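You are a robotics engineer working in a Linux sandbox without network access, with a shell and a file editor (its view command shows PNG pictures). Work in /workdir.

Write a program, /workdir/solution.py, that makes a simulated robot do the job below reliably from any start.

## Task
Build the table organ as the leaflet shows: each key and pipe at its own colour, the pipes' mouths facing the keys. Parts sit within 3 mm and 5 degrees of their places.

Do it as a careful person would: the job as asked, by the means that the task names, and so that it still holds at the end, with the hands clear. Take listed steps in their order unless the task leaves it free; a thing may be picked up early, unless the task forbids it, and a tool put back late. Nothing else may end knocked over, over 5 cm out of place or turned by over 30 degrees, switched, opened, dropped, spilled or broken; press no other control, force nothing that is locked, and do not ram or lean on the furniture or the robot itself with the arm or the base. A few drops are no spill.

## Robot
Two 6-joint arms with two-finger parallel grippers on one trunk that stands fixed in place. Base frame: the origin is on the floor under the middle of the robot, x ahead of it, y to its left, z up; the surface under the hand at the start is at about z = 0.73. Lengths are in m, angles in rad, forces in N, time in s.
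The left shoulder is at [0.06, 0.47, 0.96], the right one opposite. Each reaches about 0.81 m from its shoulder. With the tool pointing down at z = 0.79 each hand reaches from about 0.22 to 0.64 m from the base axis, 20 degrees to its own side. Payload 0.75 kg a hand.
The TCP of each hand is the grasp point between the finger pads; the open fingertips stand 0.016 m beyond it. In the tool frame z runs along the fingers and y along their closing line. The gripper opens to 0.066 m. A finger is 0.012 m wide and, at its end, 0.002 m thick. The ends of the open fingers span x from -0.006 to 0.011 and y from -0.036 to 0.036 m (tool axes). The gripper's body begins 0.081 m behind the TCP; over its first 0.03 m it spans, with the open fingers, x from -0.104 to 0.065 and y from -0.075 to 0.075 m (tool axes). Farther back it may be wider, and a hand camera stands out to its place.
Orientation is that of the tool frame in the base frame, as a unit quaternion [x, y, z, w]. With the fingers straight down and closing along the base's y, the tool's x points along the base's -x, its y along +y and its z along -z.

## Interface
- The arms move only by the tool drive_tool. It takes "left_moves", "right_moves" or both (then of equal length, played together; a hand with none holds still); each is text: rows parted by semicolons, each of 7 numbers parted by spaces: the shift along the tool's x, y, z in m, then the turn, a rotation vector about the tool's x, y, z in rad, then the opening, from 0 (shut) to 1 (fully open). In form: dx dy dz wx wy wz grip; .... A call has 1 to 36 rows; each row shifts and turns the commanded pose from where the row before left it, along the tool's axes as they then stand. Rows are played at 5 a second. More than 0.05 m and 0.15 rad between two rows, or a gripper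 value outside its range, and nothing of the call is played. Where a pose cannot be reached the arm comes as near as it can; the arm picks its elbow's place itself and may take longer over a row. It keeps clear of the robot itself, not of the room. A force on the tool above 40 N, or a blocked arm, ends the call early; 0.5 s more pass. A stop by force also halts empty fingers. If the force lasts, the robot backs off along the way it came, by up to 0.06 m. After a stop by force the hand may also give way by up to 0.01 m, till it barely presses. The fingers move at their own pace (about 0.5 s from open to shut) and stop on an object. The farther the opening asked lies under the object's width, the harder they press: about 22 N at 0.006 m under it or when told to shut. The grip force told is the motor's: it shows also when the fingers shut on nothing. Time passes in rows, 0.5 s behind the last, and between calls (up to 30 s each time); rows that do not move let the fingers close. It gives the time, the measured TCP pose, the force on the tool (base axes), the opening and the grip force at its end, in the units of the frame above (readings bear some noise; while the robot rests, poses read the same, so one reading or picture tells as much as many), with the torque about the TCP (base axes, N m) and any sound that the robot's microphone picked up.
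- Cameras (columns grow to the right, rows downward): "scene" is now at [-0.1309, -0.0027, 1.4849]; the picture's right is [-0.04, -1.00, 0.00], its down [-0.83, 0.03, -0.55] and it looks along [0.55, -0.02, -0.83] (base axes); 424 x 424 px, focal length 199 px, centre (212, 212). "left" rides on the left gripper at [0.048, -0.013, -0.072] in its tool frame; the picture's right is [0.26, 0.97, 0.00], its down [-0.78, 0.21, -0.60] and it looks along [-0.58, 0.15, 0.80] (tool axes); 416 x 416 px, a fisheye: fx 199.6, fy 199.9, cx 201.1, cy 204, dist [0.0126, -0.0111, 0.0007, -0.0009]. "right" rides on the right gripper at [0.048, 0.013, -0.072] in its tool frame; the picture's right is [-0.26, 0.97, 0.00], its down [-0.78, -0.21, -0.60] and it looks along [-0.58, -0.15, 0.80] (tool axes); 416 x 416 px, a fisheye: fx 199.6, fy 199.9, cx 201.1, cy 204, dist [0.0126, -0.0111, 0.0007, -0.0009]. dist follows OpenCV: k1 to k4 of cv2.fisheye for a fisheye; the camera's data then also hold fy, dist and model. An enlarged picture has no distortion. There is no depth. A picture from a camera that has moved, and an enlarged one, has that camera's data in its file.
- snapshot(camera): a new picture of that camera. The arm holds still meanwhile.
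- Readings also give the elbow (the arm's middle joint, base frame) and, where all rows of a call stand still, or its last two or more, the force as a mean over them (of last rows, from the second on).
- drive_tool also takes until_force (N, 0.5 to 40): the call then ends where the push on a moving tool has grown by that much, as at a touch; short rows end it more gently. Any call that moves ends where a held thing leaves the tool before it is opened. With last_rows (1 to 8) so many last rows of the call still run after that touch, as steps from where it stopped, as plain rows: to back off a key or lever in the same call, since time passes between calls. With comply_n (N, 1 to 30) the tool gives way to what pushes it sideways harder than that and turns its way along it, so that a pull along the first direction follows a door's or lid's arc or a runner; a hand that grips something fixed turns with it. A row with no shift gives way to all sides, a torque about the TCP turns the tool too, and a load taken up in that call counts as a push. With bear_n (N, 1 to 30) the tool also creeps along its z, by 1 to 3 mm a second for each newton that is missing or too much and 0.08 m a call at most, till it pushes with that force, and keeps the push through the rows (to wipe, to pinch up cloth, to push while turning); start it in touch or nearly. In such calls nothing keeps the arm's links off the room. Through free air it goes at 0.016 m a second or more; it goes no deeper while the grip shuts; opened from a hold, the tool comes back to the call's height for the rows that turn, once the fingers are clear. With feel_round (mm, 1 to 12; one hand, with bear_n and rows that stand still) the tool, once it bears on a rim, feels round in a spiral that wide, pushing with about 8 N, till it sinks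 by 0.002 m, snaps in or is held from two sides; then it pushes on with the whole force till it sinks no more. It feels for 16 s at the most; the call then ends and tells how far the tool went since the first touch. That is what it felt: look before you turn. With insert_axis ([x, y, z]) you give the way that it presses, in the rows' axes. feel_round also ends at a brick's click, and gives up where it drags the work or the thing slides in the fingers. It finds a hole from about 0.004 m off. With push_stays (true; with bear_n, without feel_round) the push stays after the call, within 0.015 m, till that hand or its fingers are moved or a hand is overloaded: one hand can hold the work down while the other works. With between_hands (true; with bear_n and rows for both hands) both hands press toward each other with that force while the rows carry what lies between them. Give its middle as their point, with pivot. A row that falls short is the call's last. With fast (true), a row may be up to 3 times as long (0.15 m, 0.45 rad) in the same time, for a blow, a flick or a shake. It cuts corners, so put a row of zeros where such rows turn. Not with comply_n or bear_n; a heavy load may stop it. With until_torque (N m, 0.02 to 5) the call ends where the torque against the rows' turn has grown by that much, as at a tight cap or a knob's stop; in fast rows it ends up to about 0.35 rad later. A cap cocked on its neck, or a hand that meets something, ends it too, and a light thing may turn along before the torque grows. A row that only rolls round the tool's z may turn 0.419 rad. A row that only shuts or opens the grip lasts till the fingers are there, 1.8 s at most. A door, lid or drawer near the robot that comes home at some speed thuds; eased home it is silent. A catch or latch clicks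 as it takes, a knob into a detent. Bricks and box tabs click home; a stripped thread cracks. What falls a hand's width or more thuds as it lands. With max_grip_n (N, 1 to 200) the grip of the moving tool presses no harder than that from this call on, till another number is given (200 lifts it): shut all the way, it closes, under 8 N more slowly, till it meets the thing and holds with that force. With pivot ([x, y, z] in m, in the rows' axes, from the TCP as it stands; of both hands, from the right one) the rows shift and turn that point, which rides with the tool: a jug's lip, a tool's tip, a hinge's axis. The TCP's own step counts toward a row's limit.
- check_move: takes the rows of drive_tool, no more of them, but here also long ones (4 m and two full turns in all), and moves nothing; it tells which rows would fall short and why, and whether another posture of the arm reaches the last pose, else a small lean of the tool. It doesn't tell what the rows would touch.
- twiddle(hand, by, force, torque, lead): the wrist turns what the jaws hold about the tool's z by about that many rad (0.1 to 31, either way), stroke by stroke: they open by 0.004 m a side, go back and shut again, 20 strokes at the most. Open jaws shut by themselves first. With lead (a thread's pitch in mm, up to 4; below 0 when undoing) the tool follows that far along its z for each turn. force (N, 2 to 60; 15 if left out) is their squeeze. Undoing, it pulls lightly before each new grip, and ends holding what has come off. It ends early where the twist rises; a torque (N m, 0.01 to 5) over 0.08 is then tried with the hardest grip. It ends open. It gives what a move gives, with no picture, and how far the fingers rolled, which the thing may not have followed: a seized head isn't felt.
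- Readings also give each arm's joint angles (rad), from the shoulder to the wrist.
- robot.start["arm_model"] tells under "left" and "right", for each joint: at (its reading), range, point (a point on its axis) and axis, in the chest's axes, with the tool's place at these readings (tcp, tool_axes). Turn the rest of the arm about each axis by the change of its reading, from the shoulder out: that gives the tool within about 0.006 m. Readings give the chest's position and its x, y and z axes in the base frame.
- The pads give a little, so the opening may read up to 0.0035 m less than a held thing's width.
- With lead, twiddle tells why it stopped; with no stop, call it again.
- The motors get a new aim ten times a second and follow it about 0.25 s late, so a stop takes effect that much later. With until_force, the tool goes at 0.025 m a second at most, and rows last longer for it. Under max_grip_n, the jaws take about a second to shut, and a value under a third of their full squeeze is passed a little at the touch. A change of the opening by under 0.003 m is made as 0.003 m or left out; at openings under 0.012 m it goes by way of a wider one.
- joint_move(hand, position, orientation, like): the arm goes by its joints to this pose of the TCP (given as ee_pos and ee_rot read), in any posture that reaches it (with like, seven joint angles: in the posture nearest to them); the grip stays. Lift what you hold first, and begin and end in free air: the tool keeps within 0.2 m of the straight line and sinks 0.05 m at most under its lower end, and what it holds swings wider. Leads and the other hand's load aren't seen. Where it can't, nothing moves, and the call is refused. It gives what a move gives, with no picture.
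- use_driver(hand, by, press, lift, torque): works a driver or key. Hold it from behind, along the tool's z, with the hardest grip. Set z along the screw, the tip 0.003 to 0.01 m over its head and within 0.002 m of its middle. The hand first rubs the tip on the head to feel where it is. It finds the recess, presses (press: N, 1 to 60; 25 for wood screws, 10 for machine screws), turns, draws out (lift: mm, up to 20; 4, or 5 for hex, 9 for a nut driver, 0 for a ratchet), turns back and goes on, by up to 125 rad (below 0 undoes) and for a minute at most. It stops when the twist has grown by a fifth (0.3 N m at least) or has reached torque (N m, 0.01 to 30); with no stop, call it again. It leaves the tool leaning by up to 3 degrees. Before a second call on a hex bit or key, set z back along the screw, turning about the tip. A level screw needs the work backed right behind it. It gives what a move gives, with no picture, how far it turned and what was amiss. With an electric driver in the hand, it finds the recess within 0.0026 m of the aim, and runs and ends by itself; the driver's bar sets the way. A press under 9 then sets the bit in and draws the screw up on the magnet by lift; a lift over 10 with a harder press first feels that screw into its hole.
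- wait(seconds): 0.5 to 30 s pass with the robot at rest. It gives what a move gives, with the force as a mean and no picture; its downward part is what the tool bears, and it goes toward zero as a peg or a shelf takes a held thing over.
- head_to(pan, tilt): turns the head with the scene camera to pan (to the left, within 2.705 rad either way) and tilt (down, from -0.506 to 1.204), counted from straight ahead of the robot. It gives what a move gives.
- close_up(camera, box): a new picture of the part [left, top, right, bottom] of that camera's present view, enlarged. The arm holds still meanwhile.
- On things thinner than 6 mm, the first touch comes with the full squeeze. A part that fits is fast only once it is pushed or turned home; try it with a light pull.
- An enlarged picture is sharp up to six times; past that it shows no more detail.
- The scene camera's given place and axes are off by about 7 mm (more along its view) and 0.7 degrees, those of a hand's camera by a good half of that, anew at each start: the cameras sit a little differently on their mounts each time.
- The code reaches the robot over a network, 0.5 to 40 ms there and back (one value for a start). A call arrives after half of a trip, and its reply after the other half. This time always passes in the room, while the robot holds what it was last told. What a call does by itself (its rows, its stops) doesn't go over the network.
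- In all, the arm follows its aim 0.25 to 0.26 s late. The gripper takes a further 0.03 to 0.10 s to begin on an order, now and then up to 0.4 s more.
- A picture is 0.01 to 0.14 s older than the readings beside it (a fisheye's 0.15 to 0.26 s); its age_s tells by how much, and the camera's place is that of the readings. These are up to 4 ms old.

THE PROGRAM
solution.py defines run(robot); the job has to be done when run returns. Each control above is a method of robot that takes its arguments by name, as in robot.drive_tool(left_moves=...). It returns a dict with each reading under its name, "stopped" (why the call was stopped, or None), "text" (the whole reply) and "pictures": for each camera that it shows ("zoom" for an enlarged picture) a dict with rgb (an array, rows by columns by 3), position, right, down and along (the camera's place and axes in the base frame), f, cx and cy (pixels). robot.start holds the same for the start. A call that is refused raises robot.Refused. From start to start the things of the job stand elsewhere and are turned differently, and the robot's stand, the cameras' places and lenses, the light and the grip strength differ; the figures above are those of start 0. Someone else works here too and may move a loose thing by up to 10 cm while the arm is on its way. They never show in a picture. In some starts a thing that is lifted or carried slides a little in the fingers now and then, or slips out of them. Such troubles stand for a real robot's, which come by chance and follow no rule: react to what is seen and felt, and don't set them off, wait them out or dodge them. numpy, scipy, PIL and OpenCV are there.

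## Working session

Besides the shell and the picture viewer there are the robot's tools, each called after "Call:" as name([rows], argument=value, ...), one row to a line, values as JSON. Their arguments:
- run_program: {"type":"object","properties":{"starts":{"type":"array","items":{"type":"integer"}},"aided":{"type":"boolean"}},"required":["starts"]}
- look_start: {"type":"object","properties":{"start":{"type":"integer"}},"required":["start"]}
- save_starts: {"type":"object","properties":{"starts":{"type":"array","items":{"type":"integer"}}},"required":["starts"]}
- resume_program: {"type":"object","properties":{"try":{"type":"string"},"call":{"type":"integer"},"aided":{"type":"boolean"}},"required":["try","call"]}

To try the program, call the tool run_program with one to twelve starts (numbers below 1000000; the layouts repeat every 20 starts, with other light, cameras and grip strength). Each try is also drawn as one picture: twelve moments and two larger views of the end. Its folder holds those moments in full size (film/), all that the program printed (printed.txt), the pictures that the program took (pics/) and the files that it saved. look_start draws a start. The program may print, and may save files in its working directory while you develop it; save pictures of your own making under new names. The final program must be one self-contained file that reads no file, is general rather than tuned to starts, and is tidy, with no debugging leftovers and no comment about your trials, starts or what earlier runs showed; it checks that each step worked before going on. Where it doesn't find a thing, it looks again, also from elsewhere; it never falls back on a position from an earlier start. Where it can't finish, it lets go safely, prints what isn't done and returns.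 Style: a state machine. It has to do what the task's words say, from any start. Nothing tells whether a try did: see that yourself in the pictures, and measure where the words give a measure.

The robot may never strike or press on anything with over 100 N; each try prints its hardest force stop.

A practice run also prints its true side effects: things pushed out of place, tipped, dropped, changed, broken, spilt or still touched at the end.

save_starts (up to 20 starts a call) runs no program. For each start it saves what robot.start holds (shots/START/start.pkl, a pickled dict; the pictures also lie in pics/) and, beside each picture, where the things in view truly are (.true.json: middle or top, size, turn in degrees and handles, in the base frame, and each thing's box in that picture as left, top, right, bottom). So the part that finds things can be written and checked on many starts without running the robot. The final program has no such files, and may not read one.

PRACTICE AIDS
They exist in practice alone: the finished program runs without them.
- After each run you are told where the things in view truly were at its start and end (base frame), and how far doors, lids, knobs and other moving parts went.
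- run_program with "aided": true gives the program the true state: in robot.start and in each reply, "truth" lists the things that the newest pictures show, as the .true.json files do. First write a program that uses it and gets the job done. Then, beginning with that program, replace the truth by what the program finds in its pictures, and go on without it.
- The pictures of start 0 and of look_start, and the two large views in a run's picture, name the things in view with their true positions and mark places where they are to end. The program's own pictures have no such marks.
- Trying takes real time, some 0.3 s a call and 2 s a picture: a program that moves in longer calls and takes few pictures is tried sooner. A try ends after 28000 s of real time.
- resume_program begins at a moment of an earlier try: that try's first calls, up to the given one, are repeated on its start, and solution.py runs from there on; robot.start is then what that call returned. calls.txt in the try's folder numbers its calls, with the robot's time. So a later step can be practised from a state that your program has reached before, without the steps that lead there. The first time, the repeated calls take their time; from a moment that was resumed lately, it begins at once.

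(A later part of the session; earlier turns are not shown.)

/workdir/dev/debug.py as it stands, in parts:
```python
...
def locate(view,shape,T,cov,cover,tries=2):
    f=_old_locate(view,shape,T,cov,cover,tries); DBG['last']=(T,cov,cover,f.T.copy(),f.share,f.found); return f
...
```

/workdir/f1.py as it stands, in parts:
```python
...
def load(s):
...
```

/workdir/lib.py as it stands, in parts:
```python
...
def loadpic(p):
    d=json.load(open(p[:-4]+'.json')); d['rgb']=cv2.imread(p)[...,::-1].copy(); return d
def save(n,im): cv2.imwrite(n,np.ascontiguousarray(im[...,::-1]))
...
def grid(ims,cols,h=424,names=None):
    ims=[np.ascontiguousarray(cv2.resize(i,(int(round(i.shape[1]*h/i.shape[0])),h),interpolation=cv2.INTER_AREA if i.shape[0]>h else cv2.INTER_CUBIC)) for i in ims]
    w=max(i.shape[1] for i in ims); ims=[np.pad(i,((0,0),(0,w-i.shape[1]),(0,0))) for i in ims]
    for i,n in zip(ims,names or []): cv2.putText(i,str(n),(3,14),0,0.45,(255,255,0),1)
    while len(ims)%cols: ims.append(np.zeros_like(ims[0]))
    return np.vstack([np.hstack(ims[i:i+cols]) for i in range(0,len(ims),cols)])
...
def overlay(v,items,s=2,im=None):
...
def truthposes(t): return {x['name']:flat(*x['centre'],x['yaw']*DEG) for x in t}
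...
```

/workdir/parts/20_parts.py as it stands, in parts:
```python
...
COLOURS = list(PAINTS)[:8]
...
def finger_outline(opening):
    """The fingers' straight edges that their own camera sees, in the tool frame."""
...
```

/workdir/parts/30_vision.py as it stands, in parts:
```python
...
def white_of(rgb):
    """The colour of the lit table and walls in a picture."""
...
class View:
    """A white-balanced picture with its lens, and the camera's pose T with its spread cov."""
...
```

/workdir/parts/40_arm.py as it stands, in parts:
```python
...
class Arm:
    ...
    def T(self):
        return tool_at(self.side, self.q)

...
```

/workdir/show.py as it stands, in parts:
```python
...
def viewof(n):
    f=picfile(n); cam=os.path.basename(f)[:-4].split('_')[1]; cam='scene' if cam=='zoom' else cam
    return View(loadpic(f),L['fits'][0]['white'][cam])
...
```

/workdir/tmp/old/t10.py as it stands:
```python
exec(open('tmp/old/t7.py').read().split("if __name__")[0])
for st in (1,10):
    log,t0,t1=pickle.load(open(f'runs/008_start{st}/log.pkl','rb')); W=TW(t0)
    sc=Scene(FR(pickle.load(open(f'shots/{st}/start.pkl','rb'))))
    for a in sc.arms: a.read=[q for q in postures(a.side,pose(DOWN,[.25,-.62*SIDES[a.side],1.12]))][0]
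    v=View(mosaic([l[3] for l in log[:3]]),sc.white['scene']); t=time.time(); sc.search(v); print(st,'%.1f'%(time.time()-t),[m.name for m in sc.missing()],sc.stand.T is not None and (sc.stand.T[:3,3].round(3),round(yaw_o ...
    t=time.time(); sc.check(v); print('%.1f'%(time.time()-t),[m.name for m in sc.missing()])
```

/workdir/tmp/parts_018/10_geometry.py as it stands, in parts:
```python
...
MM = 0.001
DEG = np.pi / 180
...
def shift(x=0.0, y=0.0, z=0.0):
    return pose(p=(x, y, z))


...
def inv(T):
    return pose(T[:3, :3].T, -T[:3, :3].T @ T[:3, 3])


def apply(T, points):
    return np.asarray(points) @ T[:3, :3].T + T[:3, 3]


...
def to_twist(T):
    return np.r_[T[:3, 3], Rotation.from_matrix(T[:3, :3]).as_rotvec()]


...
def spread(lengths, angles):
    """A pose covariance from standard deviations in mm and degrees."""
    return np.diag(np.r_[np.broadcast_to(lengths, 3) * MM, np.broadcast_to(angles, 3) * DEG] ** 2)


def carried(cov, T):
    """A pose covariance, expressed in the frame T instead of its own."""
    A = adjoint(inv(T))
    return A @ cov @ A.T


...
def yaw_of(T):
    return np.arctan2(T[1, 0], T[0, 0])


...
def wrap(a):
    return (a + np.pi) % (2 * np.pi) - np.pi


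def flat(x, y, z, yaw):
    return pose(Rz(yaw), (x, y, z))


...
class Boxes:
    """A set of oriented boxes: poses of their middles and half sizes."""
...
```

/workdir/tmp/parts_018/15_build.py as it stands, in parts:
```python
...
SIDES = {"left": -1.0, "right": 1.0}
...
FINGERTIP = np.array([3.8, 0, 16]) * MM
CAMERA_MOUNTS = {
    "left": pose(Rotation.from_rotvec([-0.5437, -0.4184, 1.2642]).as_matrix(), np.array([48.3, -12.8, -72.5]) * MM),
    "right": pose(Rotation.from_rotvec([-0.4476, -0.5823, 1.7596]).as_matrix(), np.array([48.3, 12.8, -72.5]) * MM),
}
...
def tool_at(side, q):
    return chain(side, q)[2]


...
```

```bash
cd /workdir && for r in 014_start5/printed.txt 015_start5/full.txt 019_start9/full.txt; do echo == $r; grep -B4 -A3 "STOPPED.*left the tool" runs/$r | cut -c1-170 | sed -e 's/\[ */[/g; s/  */ /g'; done; grep -h -B3 "left the tool" runs/014_start5/printed.txt | head -8 | cut -c1-200; python - <<'P'
import sys; sys.argv=['x','21.29']
exec(open('show.py').read().split("if __name__")[0])
for m in L['moves']:
    if 937<=m[5]<=953:
        s=m[0]; T=tool_at(s,m[3]); print(m[5],s,m[3].round(2),T[:3,3].round(3),'z',T[:3,2].round(1),'y',T[:3,1].round(1),m[6])
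P
ls runs/021_start29/film
```

```text
== 014_start5/printed.txt
 85 [0.7 0.1 12.7] [0.7 0.1 12.6] rot [-0.3 0.1 0.1] 0.61 0.83 1.00 0.00 true [1. -1. 15.]
 89 [0.2 1.1 -0.2] [0.3 1.1 -0.1] rot [0.3 -0. -0.1] 0.53 0.87 1.00 0.00 true [1. 0. 2.]
[91 93s] key rail: right tip[0. 0. 27.] z[0.3 0. -1. ] x[1. 0. 0.3] q[1.2 0.9 1.2 -0.1 1.3 -0.3] gap16 cost0.02
 closed [103] w31.2 off [0.6 0.1 -1. 0.2 0.2 -0.1]
 STOPPED 104 drive_tool stopped in row 7 (right hand): the held thing left the tool; the commanded pose is now the measured one
Traceback (most recent call last):
 File "solution.py", line 1593, in run
 try: _old_run(Spy(robot))
== 015_start5/full.txt
Setback: the key rail doesn't sit right.
survey [261] missing []
[264 217s] key rail: right tip[0. 0. 24.] z[0.3 0. -1. ] x[1. 0. 0.3] q[0.7 0.8 1.2 0.1 0.9 2.2] gap16 cost0.02
 closed [288] w34.0 off [-0.7 -0.1 -5.8 -0.2 0.1 -0.1]
 STOPPED 289 drive_tool stopped in row 8 (right hand): the held thing left the tool; the commanded pose is now the measured one
Setback: the key rail isn't in the hand as it should be.
survey [299] missing []
[302 252s] key rail: right tip[0. 0. 26.] z[-0.3 -0.2 -0.9] x[-1. 0.1 0.3] q[0.7 0.8 1.2 0.1 0.9 2.2] gap16 cost0.83
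== 019_start9/full.txt
 set down [141] [552.35 -248.62 823.51]
survey [149] missing [] chest [618.61 -66.61] 8.2
pull [149] right tip[-126. -23. 4.] z[0.3 0. -1. ] x[1. 0. 0.3] q[0.8 0.8 1.3 -0.2 0.9 -2.4] gap16 cost0.53 [-165.94 -55.58]
 closed [165] w33.8 off [-0. -0.1 -0.2 0.1 0. -0.1]
 STOPPED 166 drive_tool stopped in row 9 (right hand): the held thing left the tool; the commanded pose is now the measured one
Setback: the right arm was stopped: stopped in row 9 (right hand): the held thing left the tool; the commanded pose is now the measured one.
survey [176] missing [] chest [601.32 -78.01] 9.4
pull [176] right tip[-126. -23. 4.] z[0.3 0. -1. ] x[1. 0. 0.3] q[0.8 0.7 1.4 -0.2 0.8 -2.4] gap16 cost0.53 [-145.91 -52.3 ]
--
 set down [206] [476.07 -489.36 826.03]
survey [212] missing [] chest [601.04 -77.96] 9.4
pull [212] right tip[-126. -23. 4.] z[0.3 0. -1. ] x[-1. 0. -0.3] q[0.7 0.7 1.4 -0.2 0.9 0.7] gap16 cost0.52 [-145.9 -52.32]
 closed [227] w33.8 off [-1.1 -0.4 0.2 -0.1 -0.2 0. ]
 STOPPED 228 drive_tool stopped in row 13 (right hand): the held thing left the tool; the commanded pose is now the measured one
Setback: the right arm was stopped: stopped in row 13 (right hand): the held thing left the tool; the commanded pose is now the measured one.
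 nofit 238 chest 0.48 134
survey [238] missing [] chest [567.91 -96.1 ] 11.5
   89 [ 0.2  1.1 -0.2] [ 0.3  1.1 -0.1] rot [ 0.3 -0.  -0.1] 0.53 0.87 1.00 0.00 true [1. 0. 2.]
[91 93s] key rail: right tip[ 0.  0. 27.] z[ 0.3  0.  -1. ] x[1.  0.  0.3] q[ 1.2  0.9  1.2 -0.1  1.3 -0.3] gap16 cost0.02
  closed [103] w31.2 off [ 0.6  0.1 -1.   0.2  0.2 -0.1]
  STOPPED 104 drive_tool stopped in row 7 (right hand): the held thing left the tool; the commanded pose is now the measured one
938 left [ 1.19  0.74  0.76 -0.53  1.44  1.24] [ 0.37  -0.036  0.992] z [ 0.5  0.  -0.8] y [-0.  1. -0.] [-4.9, 13.2, -4.6]
939 left [ 1.26  0.72  0.61 -0.54  1.63  1.2 ] [ 0.33  -0.035  1.05 ] z [ 0.5  0.  -0.8] y [-0.  1. -0.] [0.6, -1.3, -3.5]
940 left [ 1.04  0.44  1.27 -0.51  0.92  1.4 ] [0.422 0.011 1.007] z [ 0.6 -0.2 -0.8] y [-0.   0.9 -0.3] [7.0, -10.8, 0.2]
941 left [ 0.82  0.16  1.94 -0.51  0.19  1.63] [0.428 0.106 0.963] z [ 0.6 -0.5 -0.6] y [-0.1  0.7 -0.7] [5.6, -7.6, -1.1]
942 left [ 0.59 -0.12  2.61 -0.46 -0.52  1.79] [0.352 0.22  0.942] z [ 0.6 -0.7 -0.4] y [-0.2  0.4 -0.9] [5.4, -4.8, -2.5]
943 left [ 0.64  0.39  2.49 -0.24 -0.88  1.56] [0.379 0.187 0.841] z [ 0.6 -0.7 -0.4] y [-0.2  0.4 -0.9] [-2.6, 2.3, 3.8]
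944 left [ 0.64  0.39  2.49 -0.25 -0.89  1.56] [0.378 0.185 0.841] z [ 0.6 -0.7 -0.4] y [-0.2  0.4 -0.9] [-2.3, 1.6, 3.4]
945 left [ 0.64  0.39  2.49 -0.25 -0.89  1.56] [0.379 0.185 0.841] z [ 0.6 -0.7 -0.4] y [-0.2  0.4 -0.9] [-2.0, 1.4, 3.9]
946 left [ 0.64  0.62  2.44 -0.22 -1.06  1.51] [0.381 0.187 0.786] z [ 0.6 -0.7 -0.4] y [-0.2  0.4 -0.9] [-1.8, 2.8, 5.0]
947 left [ 0.64  0.62  2.44 -0.21 -1.06  1.51] [0.381 0.187 0.786] z [ 0.6 -0.7 -0.4] y [-0.2  0.4 -0.9] [-0.7, 0.5, -2.5]
948 left [ 0.6   0.52  2.6  -0.25 -1.11  1.5 ] [0.35  0.218 0.806] z [ 0.6 -0.7 -0.4] y [-0.2  0.4 -0.9] [2.5, -3.0, -7.6]
949 left [ 1.2   0.05  2.64 -0.1  -1.03  0.47] [0.19  0.088 0.967] z [ 0.3 -1.  -0.1] y [ 0.9  0.3 -0.4] [2.4, -4.8, -5.6]
950 left [ 1.8  -0.41  2.69  0.05 -0.96 -0.57] [-0.014  0.122  1.115] z [-0.2 -1.   0.3] y [ 0.9 -0.   0.5] [-0.6, -6.7, -1.8]
951 left [ 1.19 -0.4   2.45  0.04 -0.28 -0.61] [0.211 0.1   1.079] z [ 0.4 -0.9 -0.2] y [0.8 0.2 0.5] [-2.2, 3.6, -2.8]
952 left [ 0.57 -0.39  2.21  0.03  0.41 -0.64] [0.388 0.259 1.06 ] z [ 0.7 -0.4 -0.6] y [0.7 0.5 0.4] [-5.3, 2.1, -3.2]
953 left [-0.05 -0.37  1.97 -0.    1.09 -0.65] [0.393 0.486 1.071] z [ 0.4  0.  -0.9] y [0.5 0.8 0.3] [-4.4, -0.9, -4.2]
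00_0s.png
01_47s.png
02_85s.png
03_142s.png
04_226s.png
05_346s.png
06_475s.png
07_650s.png
08_801s.png
09_988s.png
10_1154s.png
11_1412s.png
```

```bash
cd /workdir && head -3 runs/021_start29/full.txt | cut -c1-400; cat > t17.py <<'P'
exec(open('show.py').read().split("if __name__")[0])
side=sys.argv[2]; white=L['fits'][0]['white'][side]
v0=View(loadpic(run+f'/pics/000_{side}.png'),white); T=inv(CAMERA_MOUNTS[side])
f0=locate(v0,finger_outline(.066),T,carried(spread((2.3,2.3,5),.25),T),Boxes(),tries=4)
print('start',f0.share,(to_twist(inv(CAMERA_MOUNTS[side])@inv(f0.T))*1e3).round(1))
ims=[overlay(v0,[(finger_outline(.066),f0.T)],2)]
for a in sys.argv[3].split(','):
    n,w=a.split(':'); v=viewof(int(n)); S=finger_outline(float(w)*MM)
    f=locate(v,S,f0.T,carried(spread((2.3,2.3,5),.25),T),Boxes(),tries=4)
    print(n,'%.2f'%f.share,f.found,(to_twist(inv(CAMERA_MOUNTS[side])@inv(f.T))*1e3).round(1),'tip moved',((apply(inv(f0.T)@f.T,FINGERTIP)-FINGERTIP)*1e3).round(1))
    ims.append(overlay(v,[(S,f0.T)],2))
save('tmp/show.png',grid([i[200:760,100:740] for i in ims],2,600))
P
grep -n "snapshot" runs/021_start29/calls.txt | awk '{print $1}' | cut -d: -f2 | awk '$1>965 && $1<1050' | tr '\n' ' '; python t17.py 21.29 left 975:40.4,979:23.4,1039:22.7
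```

```text
   nofit 13 teal key 0.37 27
   nofit 13 teal key 0.38 28
   nofit 13 green pipe 0.48 49
968 972 975 979 988 993 997 1001 1006 1011 1015 1019 1029 1032 1035 1039 1046 start 0.910828025477707 [ 1.8 -0.8  2.7 -0.6 -4.2 13.6]
975 0.88 135 [ 1.3 -0.7  1.6 -0.6 -8.7 14.6] tip moved [-0.3  1.   0.9]
979 0.75 114 [ 0.   0.2 -1.8 -0.2 -5.7 11. ] tip moved [-1.3  2.4  4.2]
1039 0.81 115 [-0.1  0.8 -3.9  0.3 -6.1  9.7] tip moved [-2.1  2.8  6.2]
```

View /workdir/tmp/show.png

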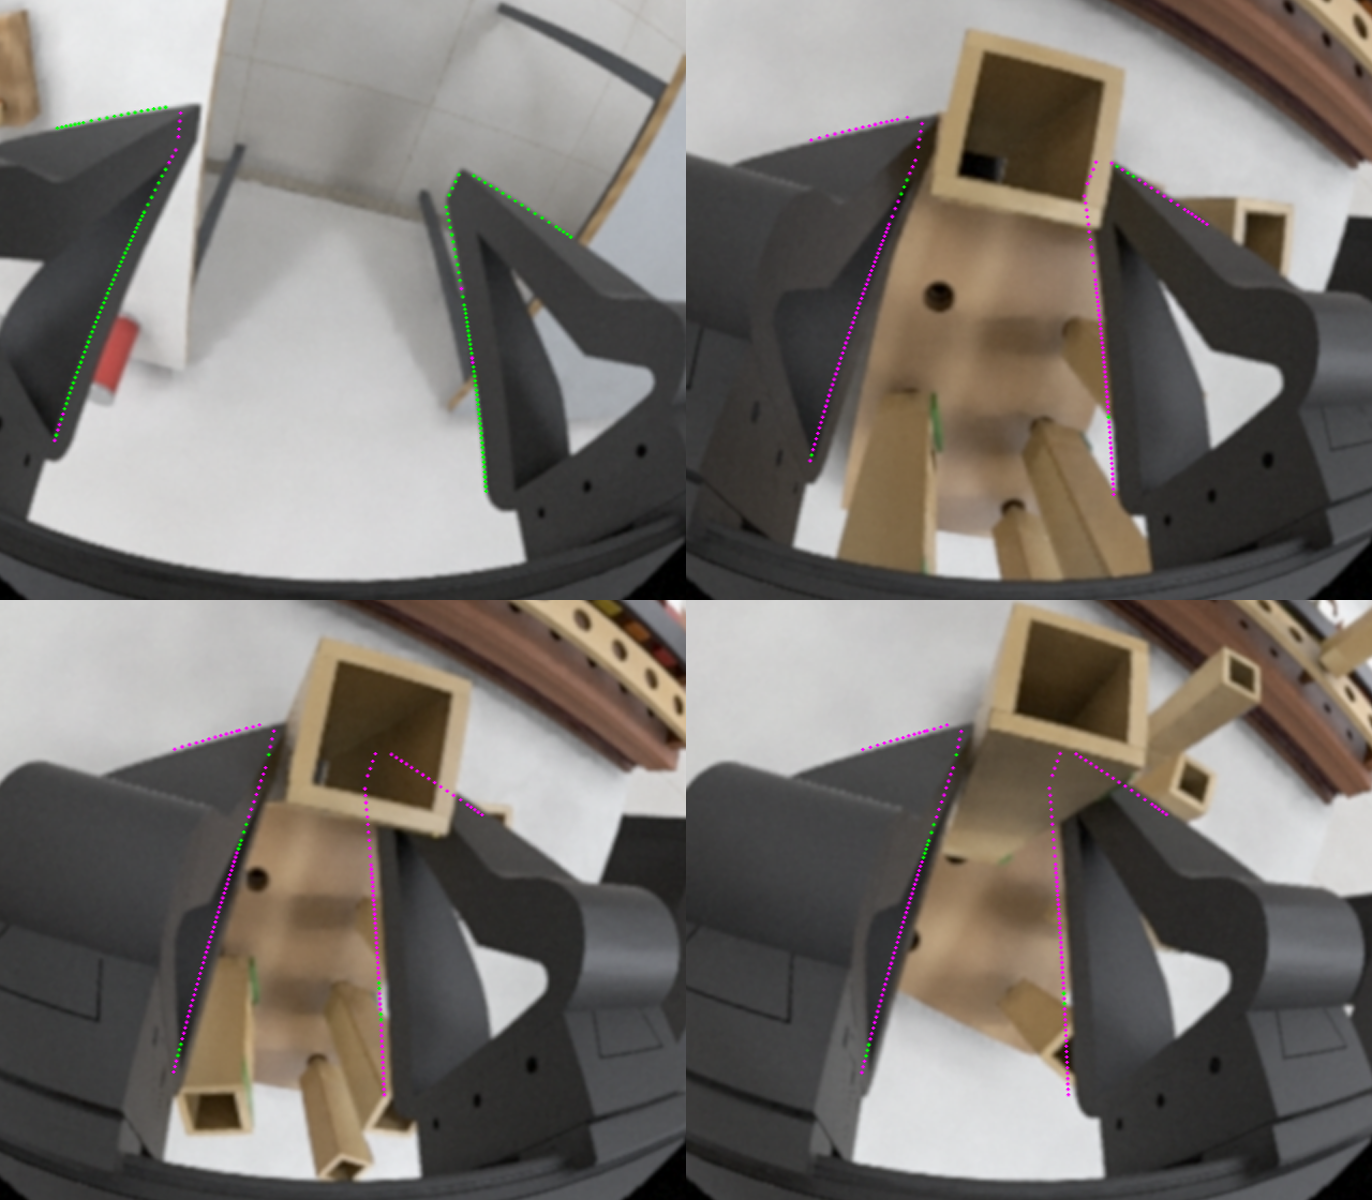

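```bash
cd /workdir && cat > t18.py <<'P'
exec(open('lib.py').read())
import os
def fitm(pics,white,side,floor):
    rgb=np.max([p['rgb'] for p in pics],0).astype(float)
    if floor: rgb=np.maximum((rgb/white-floor)/(1-floor)*.78,0)*white+.22*white
    v=View({**pics[0],'rgb':rgb},white); T=inv(CAMERA_MOUNTS[side])
    f=locate(v,finger_outline(.066),T,carried(spread((2.3,2.3,5),.25),T),Boxes(),tries=4); return f,v
ims=[]
for run in sorted(glob.glob('runs/01[5-9]*')+glob.glob('runs/021*')):
  for side in SIDES:
    fs=sorted(glob.glob(run+f'/pics/*_{side}.png'),key=lambda f:int(os.path.basename(f).split('_')[0]))[:5]; pics=[loadpic(f) for f in fs]; white=white_of(pics[0]['rgb'])
    f0,_=fitm(pics[:1],white,side,0); row=''
    for k,fl in ((1,.42),(5,0),(5,.42),(5,.5)):
        f,v=fitm(pics[:k],white,side,fl); row+=' | %.2f %s'%(f.share,((apply(inv(f0.T)@f.T,FINGERTIP)-FINGERTIP)*1e3).round(1))
        if k==5 and fl==.42: ims.append(overlay(v,[(finger_outline(.066),f.T)],2)[200:760,60:780]); tw=(to_twist(inv(CAMERA_MOUNTS[side])@inv(f.T))*1e3).round(1)
    print(run[5:],side,'%.2f'%f0.share,row,tw)
save('tmp/show.png',grid(ims[-6:],3,380))
P
python t18.py | sed -e 's/\[ */[/g; s/  */ /g'
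```

```text
Traceback (most recent call last):
  File "/workdir/t18.py", line 11, in <module>
    fs=sorted(glob.glob(run+f'/pics/*_{side}.png'),key=lambda f:int(os.path.basename(f).split('_')[0]))[:5]; pics=[loadpic(f) for f in fs]; white=white_of(pics[0]['rgb'])
                                                                                                                                                           ~~~~^^^
IndexError: list index out of range
```

View /workdir/tmp/show.png

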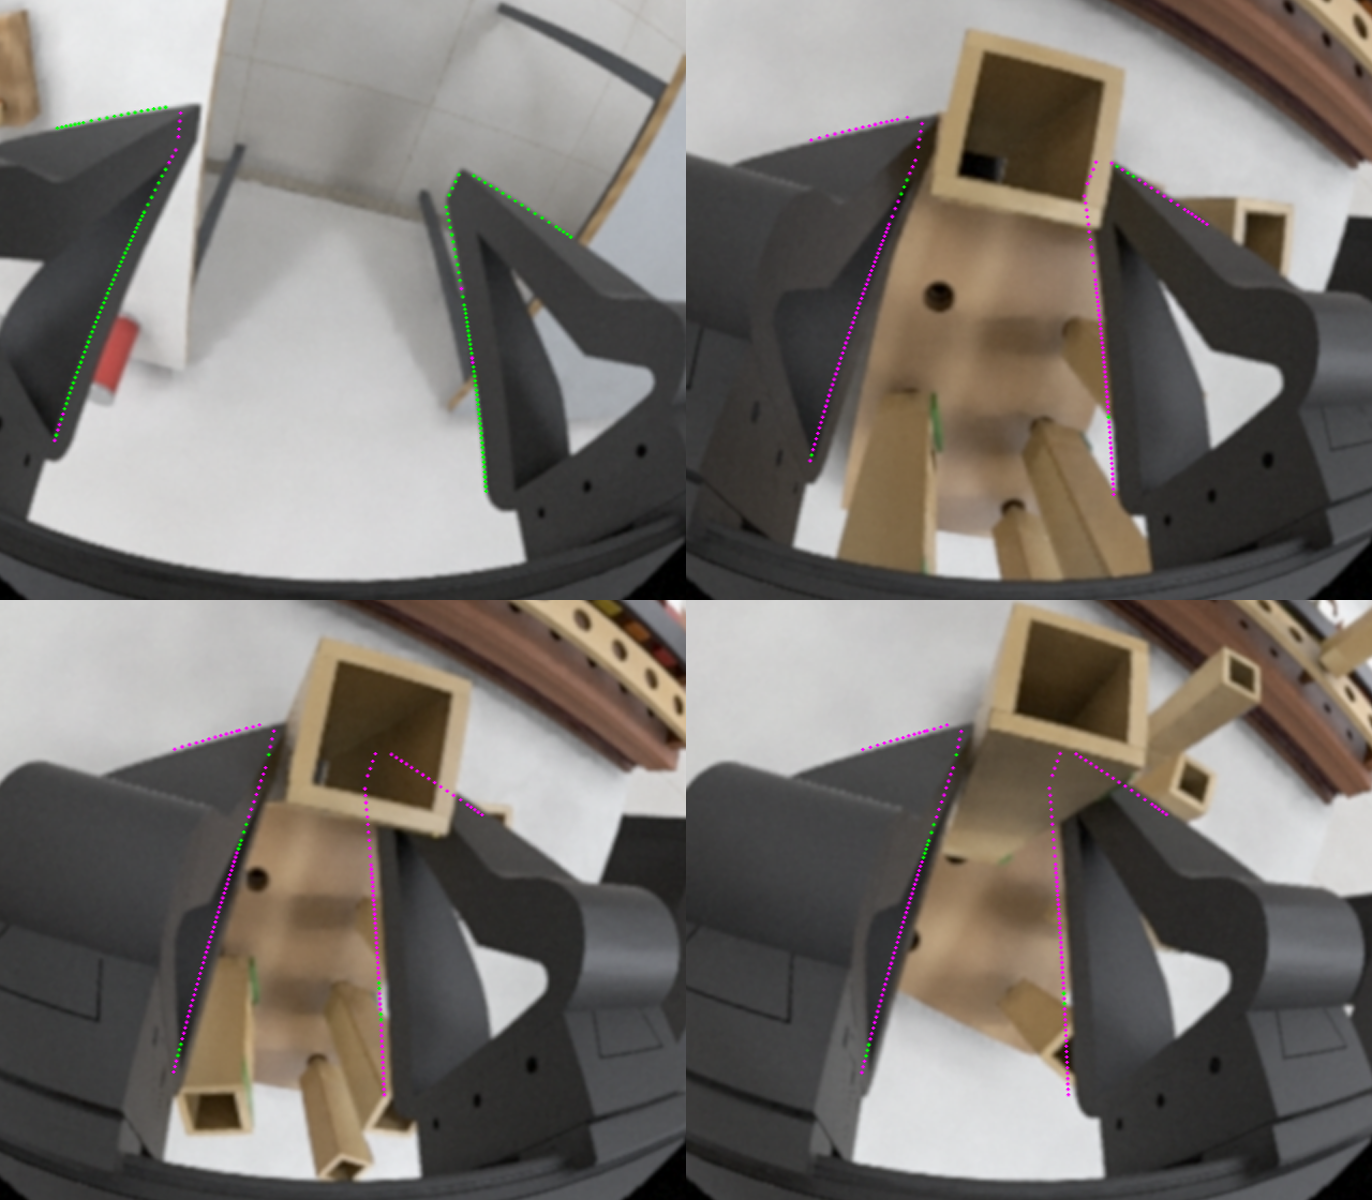

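```bash
cd /workdir && sed -i "s/\[:5\]; pics=\[loadpic(f) for f in fs\]; white/[:5]\n    if len(fs)<5: continue\n    pics=[loadpic(f) for f in fs]; white/" t18.py && python t18.py | sed -e 's/\[ */[/g; s/  */ /g'; df -h /workdir | tail -1; du -sh runs
```

```text
017_start5 left 0.99 | 0.96 [-0.2 0.2 1.8] | 0.85 [-1. -0.2 -7.2] | 0.84 [-1.2 -0.1 -5.7] | 0.84 [-1.3 -0. -4.8] [-3. -6.2 0.3 2.8 0.9 3.1]
017_start5 right 1.00 | 0.97 [-0. -0.1 0.7] | 1.00 [0. -0. -0.] | 1.00 [-0. -0.1 0.5] | 1.00 [-0.1 -0.1 0.7] [0.2 -0.6 -3.7 -3.3 2. 2.2]
018_start0 left 0.95 | 0.88 [-0.3 0.2 1.7] | 0.74 [-2. -0.3 -12.1] | 0.75 [-2.3 -0.2 -11.2] | 0.75 [-2.3 -0.2 -10.8] [2.2 -5. 8.7 -0.1 2.6 5.1]
018_start0 right 0.99 | 0.98 [-0.2 -0.1 1.2] | 1.00 [0. -0. 0.1] | 1.00 [-0.2 -0.1 1. ] | 1.00 [-0.2 -0.1 1.5] [-0.3 -0.2 -2. -1.4 -0.5 2.2]
019_start1 left 1.00 | 0.97 [-0.1 0.1 1. ] | 1.00 [0. 0. -0.1] | 1.00 [-0.1 0. 0.4] | 1.00 [-0.1 0.1 0.5] [-1. -1.3 -0.3 3.2 0.8 6. ]
019_start1 right 0.97 | 0.93 [-0.1 -0. 0.6] | 1.00 [-0. 0. 0.] | 1.00 [-0.1 -0. 0.6] | 1.00 [-0.1 -0. 0.8] [-1.8 0.1 7.4 -0.2 -1. 7.8]
019_start9 left 0.99 | 0.91 [-0.2 0.1 0.8] | 1.00 [0. -0. -0.1] | 0.99 [-0. 0. 0.2] | 0.99 [-0. 0. 0.3] [4.3 1.4 5.9 -1.6 1.2 5.1]
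019_start9 right 1.00 | 0.97 [-0.1 -0. 0.6] | 1.00 [-0. -0. 0.] | 1.00 [-0.1 -0. 0.6] | 1.00 [-0.1 -0.1 0.9] [2. -3.1 -0.6 2.7 -5.2 1.4]
021_start29 left 0.91 | 0.87 [-2.3 3.2 7.6] | 0.95 [0.1 0.1 -0.3] | 1.00 [-2.3 3.2 7.2] | 1.00 [-2.3 3.3 7.5] [-1.1 1.1 -4.9 0.3 0.9 -0.2]
021_start29 right 0.99 | 0.99 [-0.2 -0. 1.3] | 1.00 [-0. 0. 0.] | 1.00 [-0.2 0. 1.2] | 1.00 [-0.3 -0. 1.7] [-4.1 0.8 -10.2 -1. -1.8 -5.7]
021_start30 left 1.00 | 0.94 [-0.1 0. 0.6] | 1.00 [-0. 0. 0.] | 1.00 [-0.1 0. 0.4] | 1.00 [-0.1 0.1 0.5] [1.6 -1.3 -0.9 0.7 4. 2.7]
021_start30 right 0.99 | 0.99 [-0.1 -0.1 0.7] | 1.00 [-0. -0. 0.] | 1.00 [-0.1 -0. 0.5] | 1.00 [-0.1 0. 0.7] [-3.4 -2.1 -3.9 0.5 -0.9 3.4]
021_start38 left 0.99 | 0.96 [-0.2 -0. 1.1] | 1.00 [-0. 0. 0.] | 1.00 [-0.1 0.1 0.7] | 1.00 [-0.2 0.1 0.9] [0.9 -1.7 -4.9 -2.2 2.5 4.5]
021_start38 right 0.95 | 0.87 [-0.1 -0.1 0.9] | 1.00 [0. -0. -0.] | 1.00 [-0.1 -0.1 0.9] | 0.97 [-0.2 -0.2 1.4] [6. -3.7 -6.8 0.8 -1.2 1.6]
/dev/vda        252G  2.4G   79G   3% /
987M	runs
```

```bash
cd /workdir && python - <<'P'
exec(open('f2.py').read().split("if __name__")[0])
for s in range(20):
    t={}
    for f in glob.glob(f'shots/{s}/pics/*.true.json'):
        d=json.load(open(f)); d=d if isinstance(d,list) else d.get('things',d)
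        for x in d: t[x['name']]=x
    W=truthposes(t.values())
    a,b=W['orange lipped organ pipe'][:3,3],W['yellow lipped organ pipe'][:3,3]; d=b-a; S=flat(*((a+b)/2)[:2],0.73,np.arctan2(d[1],d[0]))@shift(y=-0.0355)
    print(s,S[:2,3].round(2),int(yaw_of(S)/DEG),'chest',W['organ wind chest'][:2,3].round(2),int(yaw_of(W['organ wind chest'])/DEG),' '.join('%s%d,%d/%d'%(c[:2],*((inv(S)@W[n]@shift(y=.0015))[:2,3]*1e3).round(),wrap(yaw_of(W[n])-yaw_of(S))/DEG) for c in COLOURS if (n:=c+' lipped organ pipe') in W))
print(sorted(t))
P
cat t10.py
```

```text
0 [0.41 0.3 ] -88 chest [ 0.5  -0.03] 87 re29,37/7 or-87,37/-14 ye87,37/4 gr-29,38/19 te-29,-35/-6
1 [0.47 0.32] -61 chest [ 0.45 -0.05] -89 re28,36/7 or-86,37/-14 ye87,37/4 gr-30,37/19 te-29,-36/-6
2 [0.51 0.36] -72 chest [0.48 0.02] -92 re30,37/7 or-87,37/-14 ye87,37/4 gr-28,36/19 te-29,-36/-6
3 [0.43 0.36] -82 chest [0.49 0.01] -91 re30,37/8 or-87,37/-13 ye87,37/5 gr-28,37/20 te-29,-36/-5
4 [0.55 0.34] -96 chest [ 0.49 -0.01] -87 re30,36/7 or-87,37/-14 ye87,37/4 gr-29,37/19 te-29,-35/-6
5 [0.42 0.26] -95 chest [ 0.49 -0.05] -90 re29,37/7 or-87,37/-14 ye87,37/4 gr-29,37/19 te-29,-35/-6
6 [0.36 0.34] -116 chest [0.48 0.02] -92 re30,37/8 or-87,37/-13 ye87,37/5 gr-29,37/20 te-28,-35/-5
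7 [0.53 0.3 ] -100 chest [ 0.51 -0.03] -90 re29,37/8 or-87,37/-13 ye87,37/5 gr-29,37/20 te-28,-35/-5
8 [0.4 0.3] -88 chest [ 0.44 -0.06] -93 re29,37/8 or-87,37/-13 ye87,37/5 gr-29,36/20 te-28,-36/-5
9 [0.5  0.22] -81 chest [ 0.62 -0.06] 8 re30,38/8 or-87,37/-13 ye87,37/5 gr-28,37/20 te-28,-35/-5
10 [0.55 0.2 ] -119 chest [ 0.54 -0.15] -93 re28,37/8 or-87,37/-13 ye87,37/5 gr-29,37/20 te-29,-35/-5
11 [0.45 0.39] -113 chest [0.55 0.06] -92 re29,37/8 or-87,37/-13 ye87,37/5 gr-29,37/20 te-29,-35/-5
12 [0.56 0.33] -73 chest [ 0.53 -0.04] -89 re29,36/7 or-87,37/-14 ye87,37/4 gr-29,36/19 te-29,-35/-6
13 [0.54 0.29] -63 chest [ 0.46 -0.06] -90 re29,37/7 or-87,37/-14 ye87,37/4 gr-29,36/19 te-29,-35/-6
14 [0.36 0.32] -77 chest [0.55 0.  ] 156 re29,36/7 or-87,37/-14 ye87,37/4 gr-29,37/19 te-29,-35/-6
15 [0.56 0.36] -75 chest [0.47 0.02] -90 re29,36/7 or-87,37/-14 ye87,37/4 gr-29,37/19 te-29,-36/-6
16 [0.45 0.37] -81 chest [0.48 0.01] -83 re30,38/8 or-87,37/-13 ye87,37/5 gr-29,37/20 te-28,-35/-5
17 [0.32 0.27] -72 chest [ 0.44 -0.1 ] -88 re29,37/8 or-87,37/-13 ye87,37/5 gr-29,36/20 te-28,-36/-5
18 [0.5  0.23] -65 chest [ 0.53 -0.02] -177 re29,36/8 or-87,37/-13 ye87,37/5 gr-29,36/20 te-30,-35/-5
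19 [0.47 0.35] -82 chest [0.48 0.02] -88 re29,37/8 or-87,37/-13 ye87,37/5 gr-28,37/20 te-29,-35/-5
['black key rail', 'blue organ key', 'green lipped organ pipe', 'green organ key', 'orange lipped organ pipe', 'orange organ key', 'organ wind chest', 'pink organ key', 'pipe rack board', 'purple organ key', 'red lipped organ pipe', 'red organ key', 'teal lipped organ pipe', 'teal organ key', 'yellow lipped organ pipe', 'yellow organ key']
exec(open('t7.py').read().split("if __name__")[0])
for st in (9,):
    log,t0,t1=pickle.load(open(f'runs/008_start{st}/log.pkl','rb')); W=TW(t0)
    sc=Scene(FR(pickle.load(open(f'shots/{st}/start.pkl','rb'))))
    for a in sc.arms: a.read=[q for q in postures(a.side,pose(DOWN,[.25,-.62*SIDES[a.side],1.12]))][0]
    v=View(mosaic([l[3] for l in log[:3]]),sc.white['scene']); t=time.time(); sc.search(v); print(st,'%.1f'%(time.time()-t),[m.name for m in sc.missing()],sc.stand.T is not None and (sc.stand.T[:3,3].round(3),round(yaw_of(sc.stand.T)/DEG)),end=' ')
    t=time.time(); sc.check(v); print('%.1f'%(time.time()-t),[m.name for m in sc.missing()])
```

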